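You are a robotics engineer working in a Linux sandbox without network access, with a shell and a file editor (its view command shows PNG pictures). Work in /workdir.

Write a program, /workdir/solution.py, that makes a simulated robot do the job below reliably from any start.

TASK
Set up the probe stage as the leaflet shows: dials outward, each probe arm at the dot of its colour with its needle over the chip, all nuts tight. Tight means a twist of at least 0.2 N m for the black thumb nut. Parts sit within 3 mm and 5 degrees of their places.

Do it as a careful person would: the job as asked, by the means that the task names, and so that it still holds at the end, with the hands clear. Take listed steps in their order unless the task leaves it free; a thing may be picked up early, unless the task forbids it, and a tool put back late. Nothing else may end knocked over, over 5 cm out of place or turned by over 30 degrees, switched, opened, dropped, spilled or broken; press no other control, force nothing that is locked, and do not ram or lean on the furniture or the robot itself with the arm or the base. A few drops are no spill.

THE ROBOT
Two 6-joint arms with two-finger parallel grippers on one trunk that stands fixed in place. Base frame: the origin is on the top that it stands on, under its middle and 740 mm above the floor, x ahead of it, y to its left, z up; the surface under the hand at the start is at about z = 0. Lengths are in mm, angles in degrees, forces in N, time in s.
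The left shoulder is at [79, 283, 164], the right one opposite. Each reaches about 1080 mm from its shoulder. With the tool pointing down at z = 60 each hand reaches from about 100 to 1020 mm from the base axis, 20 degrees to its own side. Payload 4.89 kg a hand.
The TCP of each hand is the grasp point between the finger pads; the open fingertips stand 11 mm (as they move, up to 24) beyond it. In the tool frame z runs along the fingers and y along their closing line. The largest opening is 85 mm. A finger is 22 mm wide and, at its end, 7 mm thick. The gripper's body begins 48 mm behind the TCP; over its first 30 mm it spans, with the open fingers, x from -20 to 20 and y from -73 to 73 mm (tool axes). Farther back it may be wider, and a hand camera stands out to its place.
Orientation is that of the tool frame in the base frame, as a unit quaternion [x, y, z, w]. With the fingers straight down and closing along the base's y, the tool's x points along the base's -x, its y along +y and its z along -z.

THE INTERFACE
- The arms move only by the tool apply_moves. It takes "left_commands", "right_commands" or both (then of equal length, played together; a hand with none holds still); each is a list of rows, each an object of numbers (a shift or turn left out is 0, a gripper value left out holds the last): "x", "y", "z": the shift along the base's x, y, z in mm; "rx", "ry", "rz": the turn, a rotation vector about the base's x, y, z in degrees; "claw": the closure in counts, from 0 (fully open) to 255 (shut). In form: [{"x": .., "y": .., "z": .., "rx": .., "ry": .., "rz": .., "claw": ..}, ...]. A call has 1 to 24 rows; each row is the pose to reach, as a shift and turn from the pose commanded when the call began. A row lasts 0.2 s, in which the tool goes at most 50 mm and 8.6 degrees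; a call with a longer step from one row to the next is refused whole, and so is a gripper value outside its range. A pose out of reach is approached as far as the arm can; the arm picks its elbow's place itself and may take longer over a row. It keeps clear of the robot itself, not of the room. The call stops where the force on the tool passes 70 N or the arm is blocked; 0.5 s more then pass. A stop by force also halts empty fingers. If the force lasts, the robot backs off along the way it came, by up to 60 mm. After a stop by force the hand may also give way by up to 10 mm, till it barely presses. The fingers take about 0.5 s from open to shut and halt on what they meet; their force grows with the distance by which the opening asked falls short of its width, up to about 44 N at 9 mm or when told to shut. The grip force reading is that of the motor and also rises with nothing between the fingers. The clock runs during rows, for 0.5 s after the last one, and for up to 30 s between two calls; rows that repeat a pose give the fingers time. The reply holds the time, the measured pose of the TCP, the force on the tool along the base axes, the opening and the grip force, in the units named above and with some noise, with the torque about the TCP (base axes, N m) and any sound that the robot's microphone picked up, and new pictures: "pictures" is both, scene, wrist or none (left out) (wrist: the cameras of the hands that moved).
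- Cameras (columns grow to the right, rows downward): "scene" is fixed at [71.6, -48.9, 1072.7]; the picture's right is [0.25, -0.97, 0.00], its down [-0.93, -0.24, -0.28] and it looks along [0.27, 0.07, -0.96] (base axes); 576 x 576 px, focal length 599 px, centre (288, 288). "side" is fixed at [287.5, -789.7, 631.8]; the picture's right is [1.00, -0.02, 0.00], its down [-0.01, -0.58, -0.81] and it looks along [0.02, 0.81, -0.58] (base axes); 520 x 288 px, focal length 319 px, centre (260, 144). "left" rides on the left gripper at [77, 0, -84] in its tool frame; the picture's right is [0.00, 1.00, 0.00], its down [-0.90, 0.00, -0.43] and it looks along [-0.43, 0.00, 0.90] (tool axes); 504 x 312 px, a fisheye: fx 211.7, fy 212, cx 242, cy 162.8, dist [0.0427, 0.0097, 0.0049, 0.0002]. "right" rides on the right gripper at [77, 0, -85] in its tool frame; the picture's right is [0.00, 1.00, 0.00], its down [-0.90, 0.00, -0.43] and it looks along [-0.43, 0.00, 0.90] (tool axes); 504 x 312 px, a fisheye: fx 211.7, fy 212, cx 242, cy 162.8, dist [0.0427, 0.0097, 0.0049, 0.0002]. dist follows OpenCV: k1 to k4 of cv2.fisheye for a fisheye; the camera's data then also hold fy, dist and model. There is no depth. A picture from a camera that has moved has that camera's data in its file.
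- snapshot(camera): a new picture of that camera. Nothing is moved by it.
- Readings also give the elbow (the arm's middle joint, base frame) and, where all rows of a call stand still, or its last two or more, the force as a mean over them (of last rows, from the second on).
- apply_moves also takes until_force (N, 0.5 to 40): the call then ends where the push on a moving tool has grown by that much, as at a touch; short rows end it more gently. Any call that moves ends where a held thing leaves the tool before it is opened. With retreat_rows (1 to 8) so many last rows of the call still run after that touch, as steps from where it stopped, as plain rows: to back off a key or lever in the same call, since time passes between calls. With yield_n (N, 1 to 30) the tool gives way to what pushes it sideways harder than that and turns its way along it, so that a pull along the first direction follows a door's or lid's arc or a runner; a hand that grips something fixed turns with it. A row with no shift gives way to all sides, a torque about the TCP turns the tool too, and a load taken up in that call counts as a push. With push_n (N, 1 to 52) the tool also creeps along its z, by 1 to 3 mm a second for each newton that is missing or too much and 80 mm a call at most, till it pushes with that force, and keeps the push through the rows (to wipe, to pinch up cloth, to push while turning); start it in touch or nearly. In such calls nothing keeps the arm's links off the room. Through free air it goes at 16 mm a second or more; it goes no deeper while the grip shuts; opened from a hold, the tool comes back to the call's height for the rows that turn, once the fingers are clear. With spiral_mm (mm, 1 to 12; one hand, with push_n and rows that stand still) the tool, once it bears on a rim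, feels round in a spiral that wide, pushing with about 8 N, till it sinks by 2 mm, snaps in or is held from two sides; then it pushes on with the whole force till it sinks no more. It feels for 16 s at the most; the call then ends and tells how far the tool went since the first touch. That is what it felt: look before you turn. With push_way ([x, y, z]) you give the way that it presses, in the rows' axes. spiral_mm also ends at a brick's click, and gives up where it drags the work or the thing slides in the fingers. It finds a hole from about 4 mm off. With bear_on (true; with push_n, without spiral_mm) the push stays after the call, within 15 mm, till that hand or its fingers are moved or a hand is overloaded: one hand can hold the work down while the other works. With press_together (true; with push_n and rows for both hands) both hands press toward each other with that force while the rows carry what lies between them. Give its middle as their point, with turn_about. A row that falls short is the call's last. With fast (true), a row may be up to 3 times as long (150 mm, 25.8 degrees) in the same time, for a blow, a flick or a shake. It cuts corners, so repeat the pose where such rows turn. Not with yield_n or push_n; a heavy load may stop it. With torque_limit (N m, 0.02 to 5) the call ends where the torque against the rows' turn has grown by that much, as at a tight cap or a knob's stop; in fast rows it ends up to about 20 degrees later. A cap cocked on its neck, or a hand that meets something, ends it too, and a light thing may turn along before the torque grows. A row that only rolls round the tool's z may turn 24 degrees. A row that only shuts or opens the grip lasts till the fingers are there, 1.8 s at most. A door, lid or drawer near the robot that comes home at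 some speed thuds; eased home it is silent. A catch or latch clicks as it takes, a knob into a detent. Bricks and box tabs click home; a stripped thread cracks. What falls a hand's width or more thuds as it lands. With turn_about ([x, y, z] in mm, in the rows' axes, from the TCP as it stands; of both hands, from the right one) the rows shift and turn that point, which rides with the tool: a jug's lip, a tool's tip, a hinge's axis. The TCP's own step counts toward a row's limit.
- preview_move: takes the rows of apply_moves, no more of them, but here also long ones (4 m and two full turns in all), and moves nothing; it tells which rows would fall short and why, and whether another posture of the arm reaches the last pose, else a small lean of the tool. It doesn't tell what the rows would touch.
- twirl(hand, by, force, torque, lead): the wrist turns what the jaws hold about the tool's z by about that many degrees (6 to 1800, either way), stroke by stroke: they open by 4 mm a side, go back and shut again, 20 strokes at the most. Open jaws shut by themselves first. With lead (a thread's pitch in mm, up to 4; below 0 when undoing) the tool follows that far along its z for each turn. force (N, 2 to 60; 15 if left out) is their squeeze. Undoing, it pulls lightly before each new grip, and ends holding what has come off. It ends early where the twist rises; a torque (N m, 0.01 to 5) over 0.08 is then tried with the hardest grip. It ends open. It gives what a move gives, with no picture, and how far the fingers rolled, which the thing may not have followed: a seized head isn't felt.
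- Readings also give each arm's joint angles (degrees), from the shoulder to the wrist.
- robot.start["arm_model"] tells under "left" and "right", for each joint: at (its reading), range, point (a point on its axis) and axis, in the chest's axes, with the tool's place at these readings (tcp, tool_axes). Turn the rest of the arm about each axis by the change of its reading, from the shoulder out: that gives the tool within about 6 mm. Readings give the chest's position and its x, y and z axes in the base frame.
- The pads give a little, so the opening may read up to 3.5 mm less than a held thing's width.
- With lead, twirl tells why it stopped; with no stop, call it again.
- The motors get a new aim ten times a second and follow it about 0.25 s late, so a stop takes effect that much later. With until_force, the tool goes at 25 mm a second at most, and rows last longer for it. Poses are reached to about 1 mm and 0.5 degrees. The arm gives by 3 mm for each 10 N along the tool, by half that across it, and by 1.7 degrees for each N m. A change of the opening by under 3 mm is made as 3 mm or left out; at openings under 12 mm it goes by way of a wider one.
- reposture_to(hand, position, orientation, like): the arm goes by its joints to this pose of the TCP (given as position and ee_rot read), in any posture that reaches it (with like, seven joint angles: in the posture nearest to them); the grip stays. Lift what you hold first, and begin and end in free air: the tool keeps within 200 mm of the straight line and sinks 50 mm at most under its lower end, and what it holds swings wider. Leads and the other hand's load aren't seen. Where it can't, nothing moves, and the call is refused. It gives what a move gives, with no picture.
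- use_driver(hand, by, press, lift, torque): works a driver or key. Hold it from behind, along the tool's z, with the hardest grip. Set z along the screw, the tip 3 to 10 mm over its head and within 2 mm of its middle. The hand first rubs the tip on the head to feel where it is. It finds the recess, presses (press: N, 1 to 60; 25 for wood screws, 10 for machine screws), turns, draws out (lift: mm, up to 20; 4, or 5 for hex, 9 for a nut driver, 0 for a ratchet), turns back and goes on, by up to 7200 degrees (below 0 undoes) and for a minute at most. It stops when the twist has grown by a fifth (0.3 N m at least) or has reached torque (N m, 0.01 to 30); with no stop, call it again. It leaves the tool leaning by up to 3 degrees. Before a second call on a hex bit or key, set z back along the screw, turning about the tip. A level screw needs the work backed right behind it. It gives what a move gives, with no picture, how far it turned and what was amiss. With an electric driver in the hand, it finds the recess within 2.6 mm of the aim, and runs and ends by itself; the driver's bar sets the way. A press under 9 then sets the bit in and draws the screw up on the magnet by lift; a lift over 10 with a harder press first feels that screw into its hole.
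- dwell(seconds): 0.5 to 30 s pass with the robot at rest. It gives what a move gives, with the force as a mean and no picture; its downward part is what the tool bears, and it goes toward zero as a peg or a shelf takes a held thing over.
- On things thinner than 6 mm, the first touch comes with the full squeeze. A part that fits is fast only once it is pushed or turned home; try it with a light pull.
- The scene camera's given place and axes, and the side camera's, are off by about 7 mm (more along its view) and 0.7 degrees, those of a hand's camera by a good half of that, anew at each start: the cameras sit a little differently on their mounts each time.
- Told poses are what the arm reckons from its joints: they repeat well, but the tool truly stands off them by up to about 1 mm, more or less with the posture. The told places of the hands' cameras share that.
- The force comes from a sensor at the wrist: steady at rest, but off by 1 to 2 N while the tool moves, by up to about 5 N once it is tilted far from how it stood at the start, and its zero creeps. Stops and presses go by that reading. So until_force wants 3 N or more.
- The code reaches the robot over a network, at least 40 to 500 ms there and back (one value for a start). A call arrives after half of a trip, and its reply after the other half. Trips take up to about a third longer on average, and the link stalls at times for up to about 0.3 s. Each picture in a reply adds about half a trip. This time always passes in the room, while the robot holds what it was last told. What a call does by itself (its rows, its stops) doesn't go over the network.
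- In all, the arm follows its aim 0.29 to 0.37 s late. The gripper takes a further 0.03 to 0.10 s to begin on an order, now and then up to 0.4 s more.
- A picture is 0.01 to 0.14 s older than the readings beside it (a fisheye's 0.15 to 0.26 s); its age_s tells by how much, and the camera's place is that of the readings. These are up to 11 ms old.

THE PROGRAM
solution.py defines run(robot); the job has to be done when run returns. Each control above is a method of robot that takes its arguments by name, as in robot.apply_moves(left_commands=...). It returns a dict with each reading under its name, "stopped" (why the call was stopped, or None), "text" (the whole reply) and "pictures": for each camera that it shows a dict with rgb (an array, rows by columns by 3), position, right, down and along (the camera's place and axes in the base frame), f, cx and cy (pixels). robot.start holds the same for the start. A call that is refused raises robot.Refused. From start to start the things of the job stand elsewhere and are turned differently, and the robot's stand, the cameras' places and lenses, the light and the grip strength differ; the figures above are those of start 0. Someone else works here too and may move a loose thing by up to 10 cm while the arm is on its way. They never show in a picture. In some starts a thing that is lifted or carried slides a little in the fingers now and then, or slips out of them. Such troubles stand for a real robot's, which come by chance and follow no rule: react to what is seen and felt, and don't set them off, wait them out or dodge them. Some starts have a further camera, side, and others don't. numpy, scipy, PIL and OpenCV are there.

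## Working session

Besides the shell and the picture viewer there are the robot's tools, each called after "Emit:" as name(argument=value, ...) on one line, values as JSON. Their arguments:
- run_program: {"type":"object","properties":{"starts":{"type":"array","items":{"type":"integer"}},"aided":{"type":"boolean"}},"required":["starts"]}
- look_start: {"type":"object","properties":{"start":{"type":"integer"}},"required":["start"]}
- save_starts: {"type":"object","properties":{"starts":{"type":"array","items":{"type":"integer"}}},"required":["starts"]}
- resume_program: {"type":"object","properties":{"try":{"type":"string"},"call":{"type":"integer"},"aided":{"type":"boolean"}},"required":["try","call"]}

Start 0 reads:
clock: 0.0
left_position: [526.1, 350.8, 322.7]
left_ee_rot: [0.0, 1.0, 0.0, 0.0]
left_force: [0.0, 0.0, 0.0]
left_ft_torque: [0.0, 0.0, 0.0]
left_opening: 85.2
left_gripper_force: 0.1
left_joint angles: [-8.1, -5.4, 0.0, 98.6, 93.3, 90.0, -8.1]
left_elbow: [22.0, 407.0, 587.0]
right_position: [537.2, -158.5, 333.9]
right_ee_rot: [0.0, 1.0, 0.001, 0.0]
right_force: [0.0, 0.0, 0.0]
right_ft_torque: [0.0, 0.0, 0.0]
right_opening: 85.2
right_gripper_force: 0.0
right_joint angles: [14.4, 4.8, 0.0, 86.9, 91.7, 89.9, 14.4]
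right_elbow: [92.9, -404.0, 588.0]
chest position: [-0.0, -0.0, 164.0]
chest axes: [[1.0, 0.0, 0.0], [0.0, 1.0, 0.0], [0.0, 0.0, 1.0]]
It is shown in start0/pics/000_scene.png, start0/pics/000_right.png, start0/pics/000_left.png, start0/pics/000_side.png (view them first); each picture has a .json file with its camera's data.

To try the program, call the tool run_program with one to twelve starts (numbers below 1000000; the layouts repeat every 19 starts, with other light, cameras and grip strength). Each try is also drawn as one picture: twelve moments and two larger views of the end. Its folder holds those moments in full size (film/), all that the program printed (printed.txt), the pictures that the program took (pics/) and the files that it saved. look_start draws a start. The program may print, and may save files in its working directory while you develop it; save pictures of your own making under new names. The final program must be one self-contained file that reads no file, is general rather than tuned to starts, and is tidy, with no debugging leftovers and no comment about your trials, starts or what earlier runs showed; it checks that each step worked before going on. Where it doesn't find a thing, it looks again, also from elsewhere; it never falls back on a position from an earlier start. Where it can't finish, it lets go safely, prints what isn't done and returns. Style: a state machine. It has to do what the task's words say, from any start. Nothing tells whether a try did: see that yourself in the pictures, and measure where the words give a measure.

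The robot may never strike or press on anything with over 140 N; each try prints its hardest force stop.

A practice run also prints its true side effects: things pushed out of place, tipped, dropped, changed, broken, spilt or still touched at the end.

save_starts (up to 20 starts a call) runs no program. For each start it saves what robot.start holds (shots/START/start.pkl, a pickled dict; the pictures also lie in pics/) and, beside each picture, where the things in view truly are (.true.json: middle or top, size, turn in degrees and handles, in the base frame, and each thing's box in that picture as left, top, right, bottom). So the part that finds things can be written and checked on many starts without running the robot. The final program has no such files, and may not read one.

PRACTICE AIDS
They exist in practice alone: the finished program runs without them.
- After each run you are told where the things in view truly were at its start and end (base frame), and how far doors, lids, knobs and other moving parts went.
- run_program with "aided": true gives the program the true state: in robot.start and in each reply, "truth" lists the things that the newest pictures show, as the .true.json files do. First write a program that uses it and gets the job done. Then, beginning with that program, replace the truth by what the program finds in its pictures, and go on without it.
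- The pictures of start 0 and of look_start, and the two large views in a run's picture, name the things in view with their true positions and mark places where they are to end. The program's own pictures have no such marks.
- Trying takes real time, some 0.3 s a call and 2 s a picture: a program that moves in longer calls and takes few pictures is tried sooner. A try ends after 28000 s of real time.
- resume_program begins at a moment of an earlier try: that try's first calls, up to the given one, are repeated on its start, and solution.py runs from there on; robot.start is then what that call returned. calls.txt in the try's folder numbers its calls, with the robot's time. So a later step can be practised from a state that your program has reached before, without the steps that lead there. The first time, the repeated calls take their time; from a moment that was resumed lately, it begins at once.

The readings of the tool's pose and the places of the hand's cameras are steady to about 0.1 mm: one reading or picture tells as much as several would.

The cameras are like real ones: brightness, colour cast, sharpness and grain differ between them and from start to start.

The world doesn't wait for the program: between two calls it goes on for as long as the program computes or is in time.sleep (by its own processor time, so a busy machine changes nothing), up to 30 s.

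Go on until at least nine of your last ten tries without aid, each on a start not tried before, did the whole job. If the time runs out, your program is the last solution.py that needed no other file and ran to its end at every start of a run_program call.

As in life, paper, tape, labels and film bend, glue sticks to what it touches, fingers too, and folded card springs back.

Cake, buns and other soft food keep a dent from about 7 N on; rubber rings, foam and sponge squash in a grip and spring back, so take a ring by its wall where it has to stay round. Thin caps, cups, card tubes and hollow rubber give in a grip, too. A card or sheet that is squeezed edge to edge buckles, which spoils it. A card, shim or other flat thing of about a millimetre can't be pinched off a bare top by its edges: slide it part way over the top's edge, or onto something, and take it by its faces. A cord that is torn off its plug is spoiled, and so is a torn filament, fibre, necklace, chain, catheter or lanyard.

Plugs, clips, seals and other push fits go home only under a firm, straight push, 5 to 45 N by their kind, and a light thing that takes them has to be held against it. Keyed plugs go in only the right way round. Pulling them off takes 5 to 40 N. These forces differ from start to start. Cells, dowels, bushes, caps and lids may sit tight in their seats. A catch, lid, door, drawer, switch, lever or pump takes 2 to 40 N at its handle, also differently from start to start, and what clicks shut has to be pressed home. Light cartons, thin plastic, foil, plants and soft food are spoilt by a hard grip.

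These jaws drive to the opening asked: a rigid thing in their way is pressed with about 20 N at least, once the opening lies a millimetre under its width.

```bash
cd /workdir; ls -laR . | head -50; nproc; free -g; python3 -V; pip list 2>/dev/null | head -50
```

```text
.:
total 16
drwxr-xr-x  4 agent agent 4096 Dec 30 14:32 .
drwxr-xr-x 22 root  root  4096 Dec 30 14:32 ..
drwxr-xr-x  2 agent agent 4096 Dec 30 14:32 pics
drwxr-xr-x  3 agent agent 4096 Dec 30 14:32 start0

./pics:
total 8
drwxr-xr-x 2 agent agent 4096 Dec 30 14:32 .
drwxr-xr-x 4 agent agent 4096 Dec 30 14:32 ..

./start0:
total 12
drwxr-xr-x 3 agent agent 4096 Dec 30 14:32 .
drwxr-xr-x 4 agent agent 4096 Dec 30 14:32 ..
drwxr-xr-x 2 agent agent 4096 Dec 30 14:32 pics

./start0/pics:
total 1152
drwxr-xr-x 2 agent agent   4096 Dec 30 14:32 .
drwxr-xr-x 3 agent agent   4096 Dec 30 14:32 ..
-rw-r--r-- 1 agent agent    269 Jan  1  1970 000_left.json
-rw-r--r-- 1 agent agent 236133 Jan  1  1970 000_left.png
-rw-r--r-- 1 agent agent    266 Jan  1  1970 000_right.json
-rw-r--r-- 1 agent agent 234096 Jan  1  1970 000_right.png
-rw-r--r-- 1 agent agent    195 Jan  1  1970 000_scene.json
-rw-r--r-- 1 agent agent 444474 Jan  1  1970 000_scene.png
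-rw-r--r-- 1 agent agent    196 Jan  1  1970 000_side.json
-rw-r--r-- 1 agent agent 230752 Jan  1  1970 000_side.png
2
               total        used        free      shared  buff/cache   available
Mem:               3           0           3           0           0           3
Swap:              0           0           0
Python 3.13.15
```

View /workdir/start0/pics/000_scene.png

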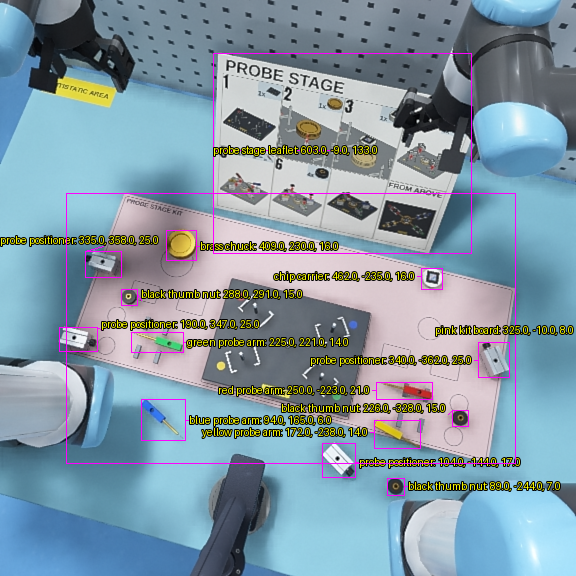

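View /workdir/start0/pics/000_right.png

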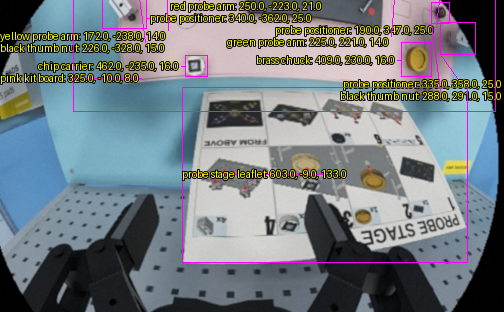

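View /workdir/start0/pics/000_left.png

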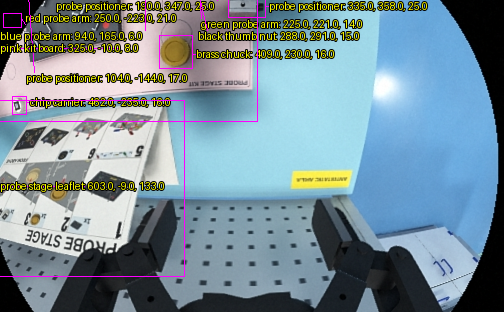

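View /workdir/start0/pics/000_side.png

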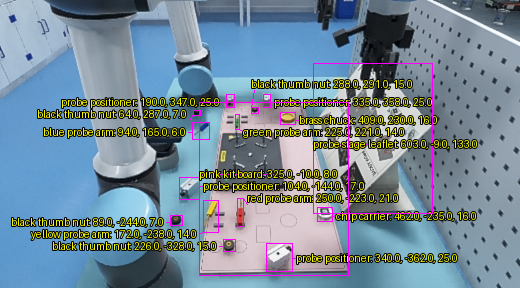

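Emit:
save_starts(starts=[0,1,2,3,4,5,6,7,8,9,10,11,12,13,14,15,16,17,18])

```text
shots/0: start.pkl, pics/000_scene.true.json, pics/000_right.true.json, pics/000_left.true.json, pics/000_side.true.json
shots/1: start.pkl, pics/000_scene.true.json, pics/000_right.true.json, pics/000_left.true.json, pics/000_side.true.json
shots/2: start.pkl, pics/000_scene.true.json, pics/000_right.true.json, pics/000_left.true.json, pics/000_side.true.json
shots/3: start.pkl, pics/000_scene.true.json, pics/000_right.true.json, pics/000_left.true.json, pics/000_side.true.json
shots/4: start.pkl, pics/000_scene.true.json, pics/000_right.true.json, pics/000_left.true.json, pics/000_side.true.json
shots/5: start.pkl, pics/000_scene.true.json, pics/000_right.true.json, pics/000_left.true.json, pics/000_side.true.json
shots/6: start.pkl, pics/000_scene.true.json, pics/000_right.true.json, pics/000_left.true.json, pics/000_side.true.json
shots/7: start.pkl, pics/000_scene.true.json, pics/000_right.true.json, pics/000_left.true.json, pics/000_side.true.json
shots/8: start.pkl, pics/000_scene.true.json, pics/000_right.true.json, pics/000_left.true.json, pics/000_side.true.json
shots/9: start.pkl, pics/000_scene.true.json, pics/000_right.true.json, pics/000_left.true.json, pics/000_side.true.json
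shots/10: start.pkl, pics/000_scene.true.json, pics/000_right.true.json, pics/000_left.true.json, pics/000_side.true.json
shots/11: start.pkl, pics/000_scene.true.json, pics/000_right.true.json, pics/000_left.true.json, pics/000_side.true.json
shots/12: start.pkl, pics/000_scene.true.json, pics/000_right.true.json, pics/000_left.true.json, pics/000_side.true.json
shots/13: start.pkl, pics/000_scene.true.json, pics/000_right.true.json, pics/000_left.true.json, pics/000_side.true.json
shots/14: start.pkl, pics/000_scene.true.json, pics/000_right.true.json, pics/000_left.true.json, pics/000_side.true.json
shots/15: start.pkl, pics/000_scene.true.json, pics/000_right.true.json, pics/000_left.true.json, pics/000_side.true.json
shots/16: start.pkl, pics/000_scene.true.json, pics/000_right.true.json, pics/000_left.true.json, pics/000_side.true.json
shots/17: start.pkl, pics/000_scene.true.json, pics/000_right.true.json, pics/000_left.true.json, pics/000_side.true.json
shots/18: start.pkl, pics/000_scene.true.json, pics/000_right.true.json, pics/000_left.true.json, pics/000_side.true.json
```

```bash
cd /workdir; cat start0/pics/*.json; python3 -c "
import numpy, scipy, cv2, PIL; print(numpy.__version__, scipy.__version__, cv2.__version__, PIL.__version__)"; python3 -c "import matplotlib" ; python3 -c "import sklearn"; python3 -c "import torch"; python3 -c "import numba"; which gcc g++ cc
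```

```text
{"position": [449.9, 351.1, 407.0], "right": [0.0005, 1.0, -0.0006], "down": [0.9032, -0.0002, 0.4293], "along": [0.4293, -0.0008, -0.9032], "f": 211.7, "cx": 242.0, "cy": 162.8, "fy": 212.0, "dist": [0.0427, 0.0097, 0.0049, 0.0002], "model": "fisheye", "age_s": 0.198}{"position": [460.0, -159.5, 419.4], "right": [0.0009, 1.0, 0.0006], "down": [0.9033, -0.0011, 0.429], "along": [0.429, 0.0001, -0.9033], "f": 211.7, "cx": 242.0, "cy": 162.8, "fy": 212.0, "dist": [0.0427, 0.0097, 0.0049, 0.0002], "model": "fisheye", "age_s": 0.162}{"position": [71.6, -48.9, 1072.7], "right": [0.2515, -0.9679, 0.0], "down": [-0.9286, -0.2413, -0.2818], "along": [0.2728, 0.0709, -0.9595], "f": 599.4, "cx": 288.0, "cy": 288.0, "age_s": 0.034}{"position": [287.5, -789.7, 631.8], "right": [0.9998, -0.0196, 0.0], "down": [-0.0114, -0.5842, -0.8115], "along": [0.0159, 0.8114, -0.5843], "f": 318.9, "cx": 260.0, "cy": 144.0, "age_s": 0.048}2.3.5 1.16.1 4.12.0 12.3.0Traceback (most recent call last):
  File "<string>", line 1, in <module>
    import matplotlib
ModuleNotFoundError: No module named 'matplotlib'
Traceback (most recent call last):
  File "<string>", line 1, in <module>
    import sklearn
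ModuleNotFoundError: No module named 'sklearn'
Traceback (most recent call last):
  File "<string>", line 1, in <module>
    import torch
ModuleNotFoundError: No module named 'torch'
Traceback (most recent call last):
  File "<string>", line 1, in <module>
    import numba
ModuleNotFoundError: No module named 'numba'
which: no gcc in (/usr/local/sbin:/usr/local/bin:/usr/sbin:/usr/bin:/sbin:/bin)
which: no g++ in (/usr/local/sbin:/usr/local/bin:/usr/sbin:/usr/bin:/sbin:/bin)
which: no cc in (/usr/local/sbin:/usr/local/bin:/usr/sbin:/usr/bin:/sbin:/bin)
```

```bash
cd /workdir; ls shots/0 shots/0/pics; cat shots/0/pics/000_scene.true.json; echo; python3 -c "
import pickle
d=pickle.load(open('shots/0/start.pkl','rb'))
for k,v in d.items():
    if k!='pictures': print(k, ':', v)
for k,v in d['pictures'].items():
    print(k, {a:(b if a!='rgb' else b.shape) for a,b in v.items()})
"
```

```text
shots/0:
pics
start.pkl

shots/0/pics:
000_left.json
000_left.png
000_left.true.json
000_right.json
000_right.png
000_right.true.json
000_scene.json
000_scene.png
000_scene.true.json
000_side.json
000_side.png
000_side.true.json
{"time_s": 0.0, "things": [{"name": "brass chuck", "centre": [409.0, 230.0, 16.0], "size": [54.0, 54.0, 16.0], "yaw": -142.0, "tilt": 0, "foot_top_z": [8.0, 24.0], "box": [166, 230, 196, 260]}, {"name": "chip carrier", "centre": [462.0, -235.0, 16.0], "size": [36.0, 36.0, 15.0], "yaw": 3.0, "tilt": 0, "foot_top_z": [8.0, 23.0], "box": [421, 268, 442, 289]}, {"name": "probe positioner", "centre": [190.0, 347.0, 25.0], "size": [57.0, 28.0, 34.0], "yaw": -89.0, "tilt": 0, "foot_top_z": [8.0, 42.0], "box": [59, 327, 97, 351]}, {"name": "red probe arm", "centre": [250.0, -223.0, 21.0], "size": [98.0, 12.0, 15.0], "yaw": -90.0, "tilt": 0, "foot_top_z": [13.0, 28.0],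 "box": [376, 382, 432, 399]}, {"name": "probe positioner", "centre": [340.0, -362.0, 25.0], "size": [57.0, 28.0, 34.0], "yaw": 34.0, "tilt": 0, "foot_top_z": [8.0, 42.0], "box": [478, 342, 509, 377]}, {"name": "blue probe arm", "centre": [94.0, 165.0, 6.0], "size": [98.0, 12.0, 15.0], "yaw": 64.0, "tilt": 1, "foot_top_z": [-3.0, 14.0], "box": [141, 399, 185, 440]}, {"name": "probe positioner", "centre": [335.0, 358.0, 25.0], "size": [57.0, 28.0, 34.0], "yaw": 89.0, "tilt": 0, "foot_top_z": [8.0, 42.0], "box": [85, 251, 121, 277]}, {"name": "yellow probe arm", "centre": [172.0, -238.0, 14.0], "size": [98.0, 12.0, 15.0], "yaw": 76.0, "tilt": 90, "foot_top_z": [8.0, 20.0], "box": [374, 420, 420, 448]}, {"name": "probe positioner", "centre": [104.0, -144.0, 17.0], "size": [57.0, 28.0, 34.0], "yaw": -121.0, "tilt": 0, "foot_top_z": [0.0, 34.0], "box": [322, 443, 355, 477]}, {"name": "green probe arm", "centre": [225.0, 221.0, 14.0], "size": [98.0, 12.0, 15.0], "yaw": -93.0, "tilt": 1, "foot_top_z": [5.0, 22.0], "box": [131, 332, 183, 352]}, {"name": "black thumb nut", "centre": [89.0, -244.0, 7.0], "size": [26.0, 25.0, 14.0], "yaw": -162.0, "tilt": 0, "foot_top_z": [0.0, 14.0], "box": [387, 478, 404, 495]}, {"name": "black thumb nut", "centre": [288.0, 291.0, 15.0], "size": [26.0, 25.0, 14.0], "yaw": 13.0, "tilt": 0, "foot_top_z": [8.0, 22.0], "box": [121, 289, 137, 305]}, {"name": "black thumb nut", "centre": [226.0, -328.0, 15.0], "size": [26.0, 25.0, 14.0], "yaw": 93.0, "tilt": 0, "foot_top_z": [8.0, 22.0], "box": [452, 410, 468, 426]}, {"name": "black thumb nut", "centre": [64.0, 287.0, 7.0], "size": [26.0, 25.0, 14.0], "yaw": 88.0, "tilt": 0, "foot_top_z": [0.0, 14.0]}, {"name": "probe stage leaflet", "centre": [603.0, -9.0, 133.0], "size": [420.0, 193.0, 265.0], "yaw":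 -88.0, "tilt": 0, "foot_top_z": [0.0, 265.0], "box": [213, 53, 471, 253]}, {"name": "pink kit board", "centre": [325.0, -10.0, 8.0], "size": [760.0, 320.0, 16.0], "yaw": -90.0, "tilt": 0, "foot_top_z": [0.0, 16.0], "box": [66, 193, 515, 463]}]}
stopped : None
text : clock: 0.0
left_position: [526.1, 350.8, 322.7]
left_ee_rot: [0.0, 1.0, 0.0, 0.0]
left_force: [0.0, 0.0, 0.0]
left_ft_torque: [0.0, 0.0, 0.0]
left_opening: 85.2
left_gripper_force: 0.1
left_joint angles: [-8.1, -5.4, 0.0, 98.6, 93.3, 90.0, -8.1]
left_elbow: [22.0, 407.0, 587.0]
right_position: [537.2, -158.5, 333.9]
right_ee_rot: [0.0, 1.0, 0.001, 0.0]
right_force: [0.0, 0.0, 0.0]
right_ft_torque: [0.0, 0.0, 0.0]
right_opening: 85.2
right_gripper_force: 0.0
right_joint angles: [14.4, 4.8, 0.0, 86.9, 91.7, 89.9, 14.4]
right_elbow: [92.9, -404.0, 588.0]
chest position: [-0.0, -0.0, 164.0]
chest axes: [[1.0, 0.0, 0.0], [0.0, 1.0, 0.0], [0.0, 0.0, 1.0]]
clock : 0.0
left_position : [526.1, 350.8, 322.7]
left_ee_rot : [0.0, 1.0, 0.0, 0.0]
left_force : [0.0, 0.0, 0.0]
left_ft_torque : [0.0, 0.0, 0.0]
left_opening : 85.2
left_gripper_force : 0.1
left_joint angles : [-8.1, -5.4, 0.0, 98.6, 93.3, 90.0, -8.1]
left_elbow : [22.0, 407.0, 587.0]
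right_position : [537.2, -158.5, 333.9]
right_ee_rot : [0.0, 1.0, 0.001, 0.0]
right_force : [0.0, 0.0, 0.0]
right_ft_torque : [0.0, 0.0, 0.0]
right_opening : 85.2
right_gripper_force : 0.0
right_joint angles : [14.4, 4.8, 0.0, 86.9, 91.7, 89.9, 14.4]
right_elbow : [92.9, -404.0, 588.0]
chest position : [-0.0, -0.0, 164.0]
chest axes : [[1.0, 0.0, 0.0], [0.0, 1.0, 0.0], [0.0, 0.0, 1.0]]
arm_model : {'left': {'at': [-8.1, -5.36, 0.0, 98.64, 93.28, 89.99, -8.07], 'range': [[-170.0, 170.0], [-95.0, 112.0], [0.0, 0.0], [2.0, 164.0], [-66.0, 273.0], [-170.0, 170.0], [-175.0, 175.0]], 'point': [[60.0, 420.0, 0.0], [79.4, 283.4, 0.0], [79.4, 283.4, 0.0], [21.7, 407.5, 423.2], [409.1, 462.6, 400.7], [427.0, 336.9, 400.7], [526.0, 351.0, 300.7]], 'axis': [[0.0, 0.0, -1.0], [-0.1409, 0.99, 0.0], [0.0, 0.0, 0.0], [-0.1409, 0.99, 0.0], [0.1409, -0.99, 0.0], [0.99, 0.1409, 0.0], [0.0, 0.0002, 1.0]], 'slides': [False, False, False, False, False, False, False], 'tcp': [526.0, 350.9, 158.7], 'tool_axes': [[-1.0, -0.0005, 0.0], [-0.0005, 1.0, -0.0002], [0.0, -0.0002, -1.0]]}, 'right': {'at': [14.43, 4.82, 0.0, 86.86, 91.68, 89.95, 14.41], 'range': [[-170.0, 170.0], [-95.0, 112.0], [0.0, 0.0], [2.0, 164.0], [-66.0, 273.0], [-170.0, 170.0], [-175.0, 175.0]], 'point': [[60.0, -420.0, 0.0], [25.6, -286.4, 0.0], [25.6, -286.4, 0.0], [92.8, -404.3, 423.5], [472.3, -306.7, 412.0], [440.7, -183.7, 412.0], [537.5, -158.7, 312.0]], 'axis': [[0.0, 0.0, 1.0], [-0.2491, 0.9685, 0.0], [0.0, 0.0, 0.0], [-0.2491, 0.9685, 0.0], [0.2491, -0.9685, 0.0], [-0.9685, -0.2491, 0.0001], [-0.0003, 0.0009, -1.0]], 'slides': [False, False, False, False, False, False, False], 'tcp': [537.5, -158.6, 170.0], 'tool_axes': [[-1.0, -0.0003, 0.0003], [-0.0003, 1.0, 0.0009], [-0.0003, 0.0009, -1.0]]}}
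scene {'position': array([  71.6,  -48.9, 1072.7]), 'right': array([ 0.2515, -0.9679,  0.    ]), 'down': array([-0.9286, -0.2413, -0.2818]), 'along': array([ 0.2728,  0.0709, -0.9595]), 'f': 599.4, 'cx': 288.0, 'cy': 288.0, 'age_s': 0.034, 'rgb': (576, 576, 3)}
right {'position': array([ 460. , -159.5,  419.4]), 'right': array([9.e-04, 1.e+00, 6.e-04]), 'down': array([ 0.9033, -0.0011,  0.429 ]), 'along': array([ 4.290e-01,  1.000e-04, -9.033e-01]), 'f': 211.7, 'cx': 242.0, 'cy': 162.8, 'fy': 212.0, 'dist': array([0.0427, 0.0097, 0.0049, 0.0002]), 'model': 'fisheye', 'age_s': 0.162, 'rgb': (312, 504, 3)}
left {'position': array([449.9, 351.1, 407. ]), 'right': array([ 5.e-04,  1.e+00, -6.e-04]), 'down': array([ 9.032e-01, -2.000e-04,  4.293e-01]), 'along': array([ 4.293e-01, -8.000e-04, -9.032e-01]), 'f': 211.7, 'cx': 242.0, 'cy': 162.8, 'fy': 212.0, 'dist': array([0.0427, 0.0097, 0.0049, 0.0002]), 'model': 'fisheye', 'age_s': 0.198, 'rgb': (312, 504, 3)}
side {'position': array([ 287.5, -789.7,  631.8]), 'right': array([ 0.9998, -0.0196,  0.    ]), 'down': array([-0.0114, -0.5842, -0.8115]), 'along': array([ 0.0159,  0.8114, -0.5843]), 'f': 318.9, 'cx': 260.0, 'cy': 144.0, 'age_s': 0.048, 'rgb': (288, 520, 3)}
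```

```bash
cd /workdir; mkdir -p v; python3 -c "
import cv2, numpy as np
im=cv2.imread('shots/0/pics/000_scene.png')
cv2.imwrite('v/a.png', cv2.resize(im,None,fx=2.4,fy=2.4,interpolation=cv2.INTER_CUBIC))
cv2.imwrite('v/b.png', cv2.resize(im[45:260,205:480],None,fx=5,fy=5,interpolation=cv2.INTER_CUBIC))
ims=[cv2.imread(f'shots/{i}/pics/000_scene.png') for i in range(19)]
print([i.shape for i in ims])
for k in range(3):
    s=ims[1+k*6:7+k*6]
    s=[cv2.resize(i,(576,576)) for i in s]
    cv2.imwrite(f'v/m{k}.png', np.vstack([np.hstack(s[:3]),np.hstack(s[3:])]))
"
```

```text
[(576, 576, 3), (576, 576, 3), (576, 576, 3), (576, 576, 3), (576, 576, 3), (576, 576, 3), (576, 576, 3), (576, 576, 3), (576, 576, 3), (576, 576, 3), (576, 576, 3), (576, 576, 3), (576, 576, 3), (576, 576, 3), (576, 576, 3), (576, 576, 3), (576, 576, 3), (576, 576, 3), (576, 576, 3)]
```

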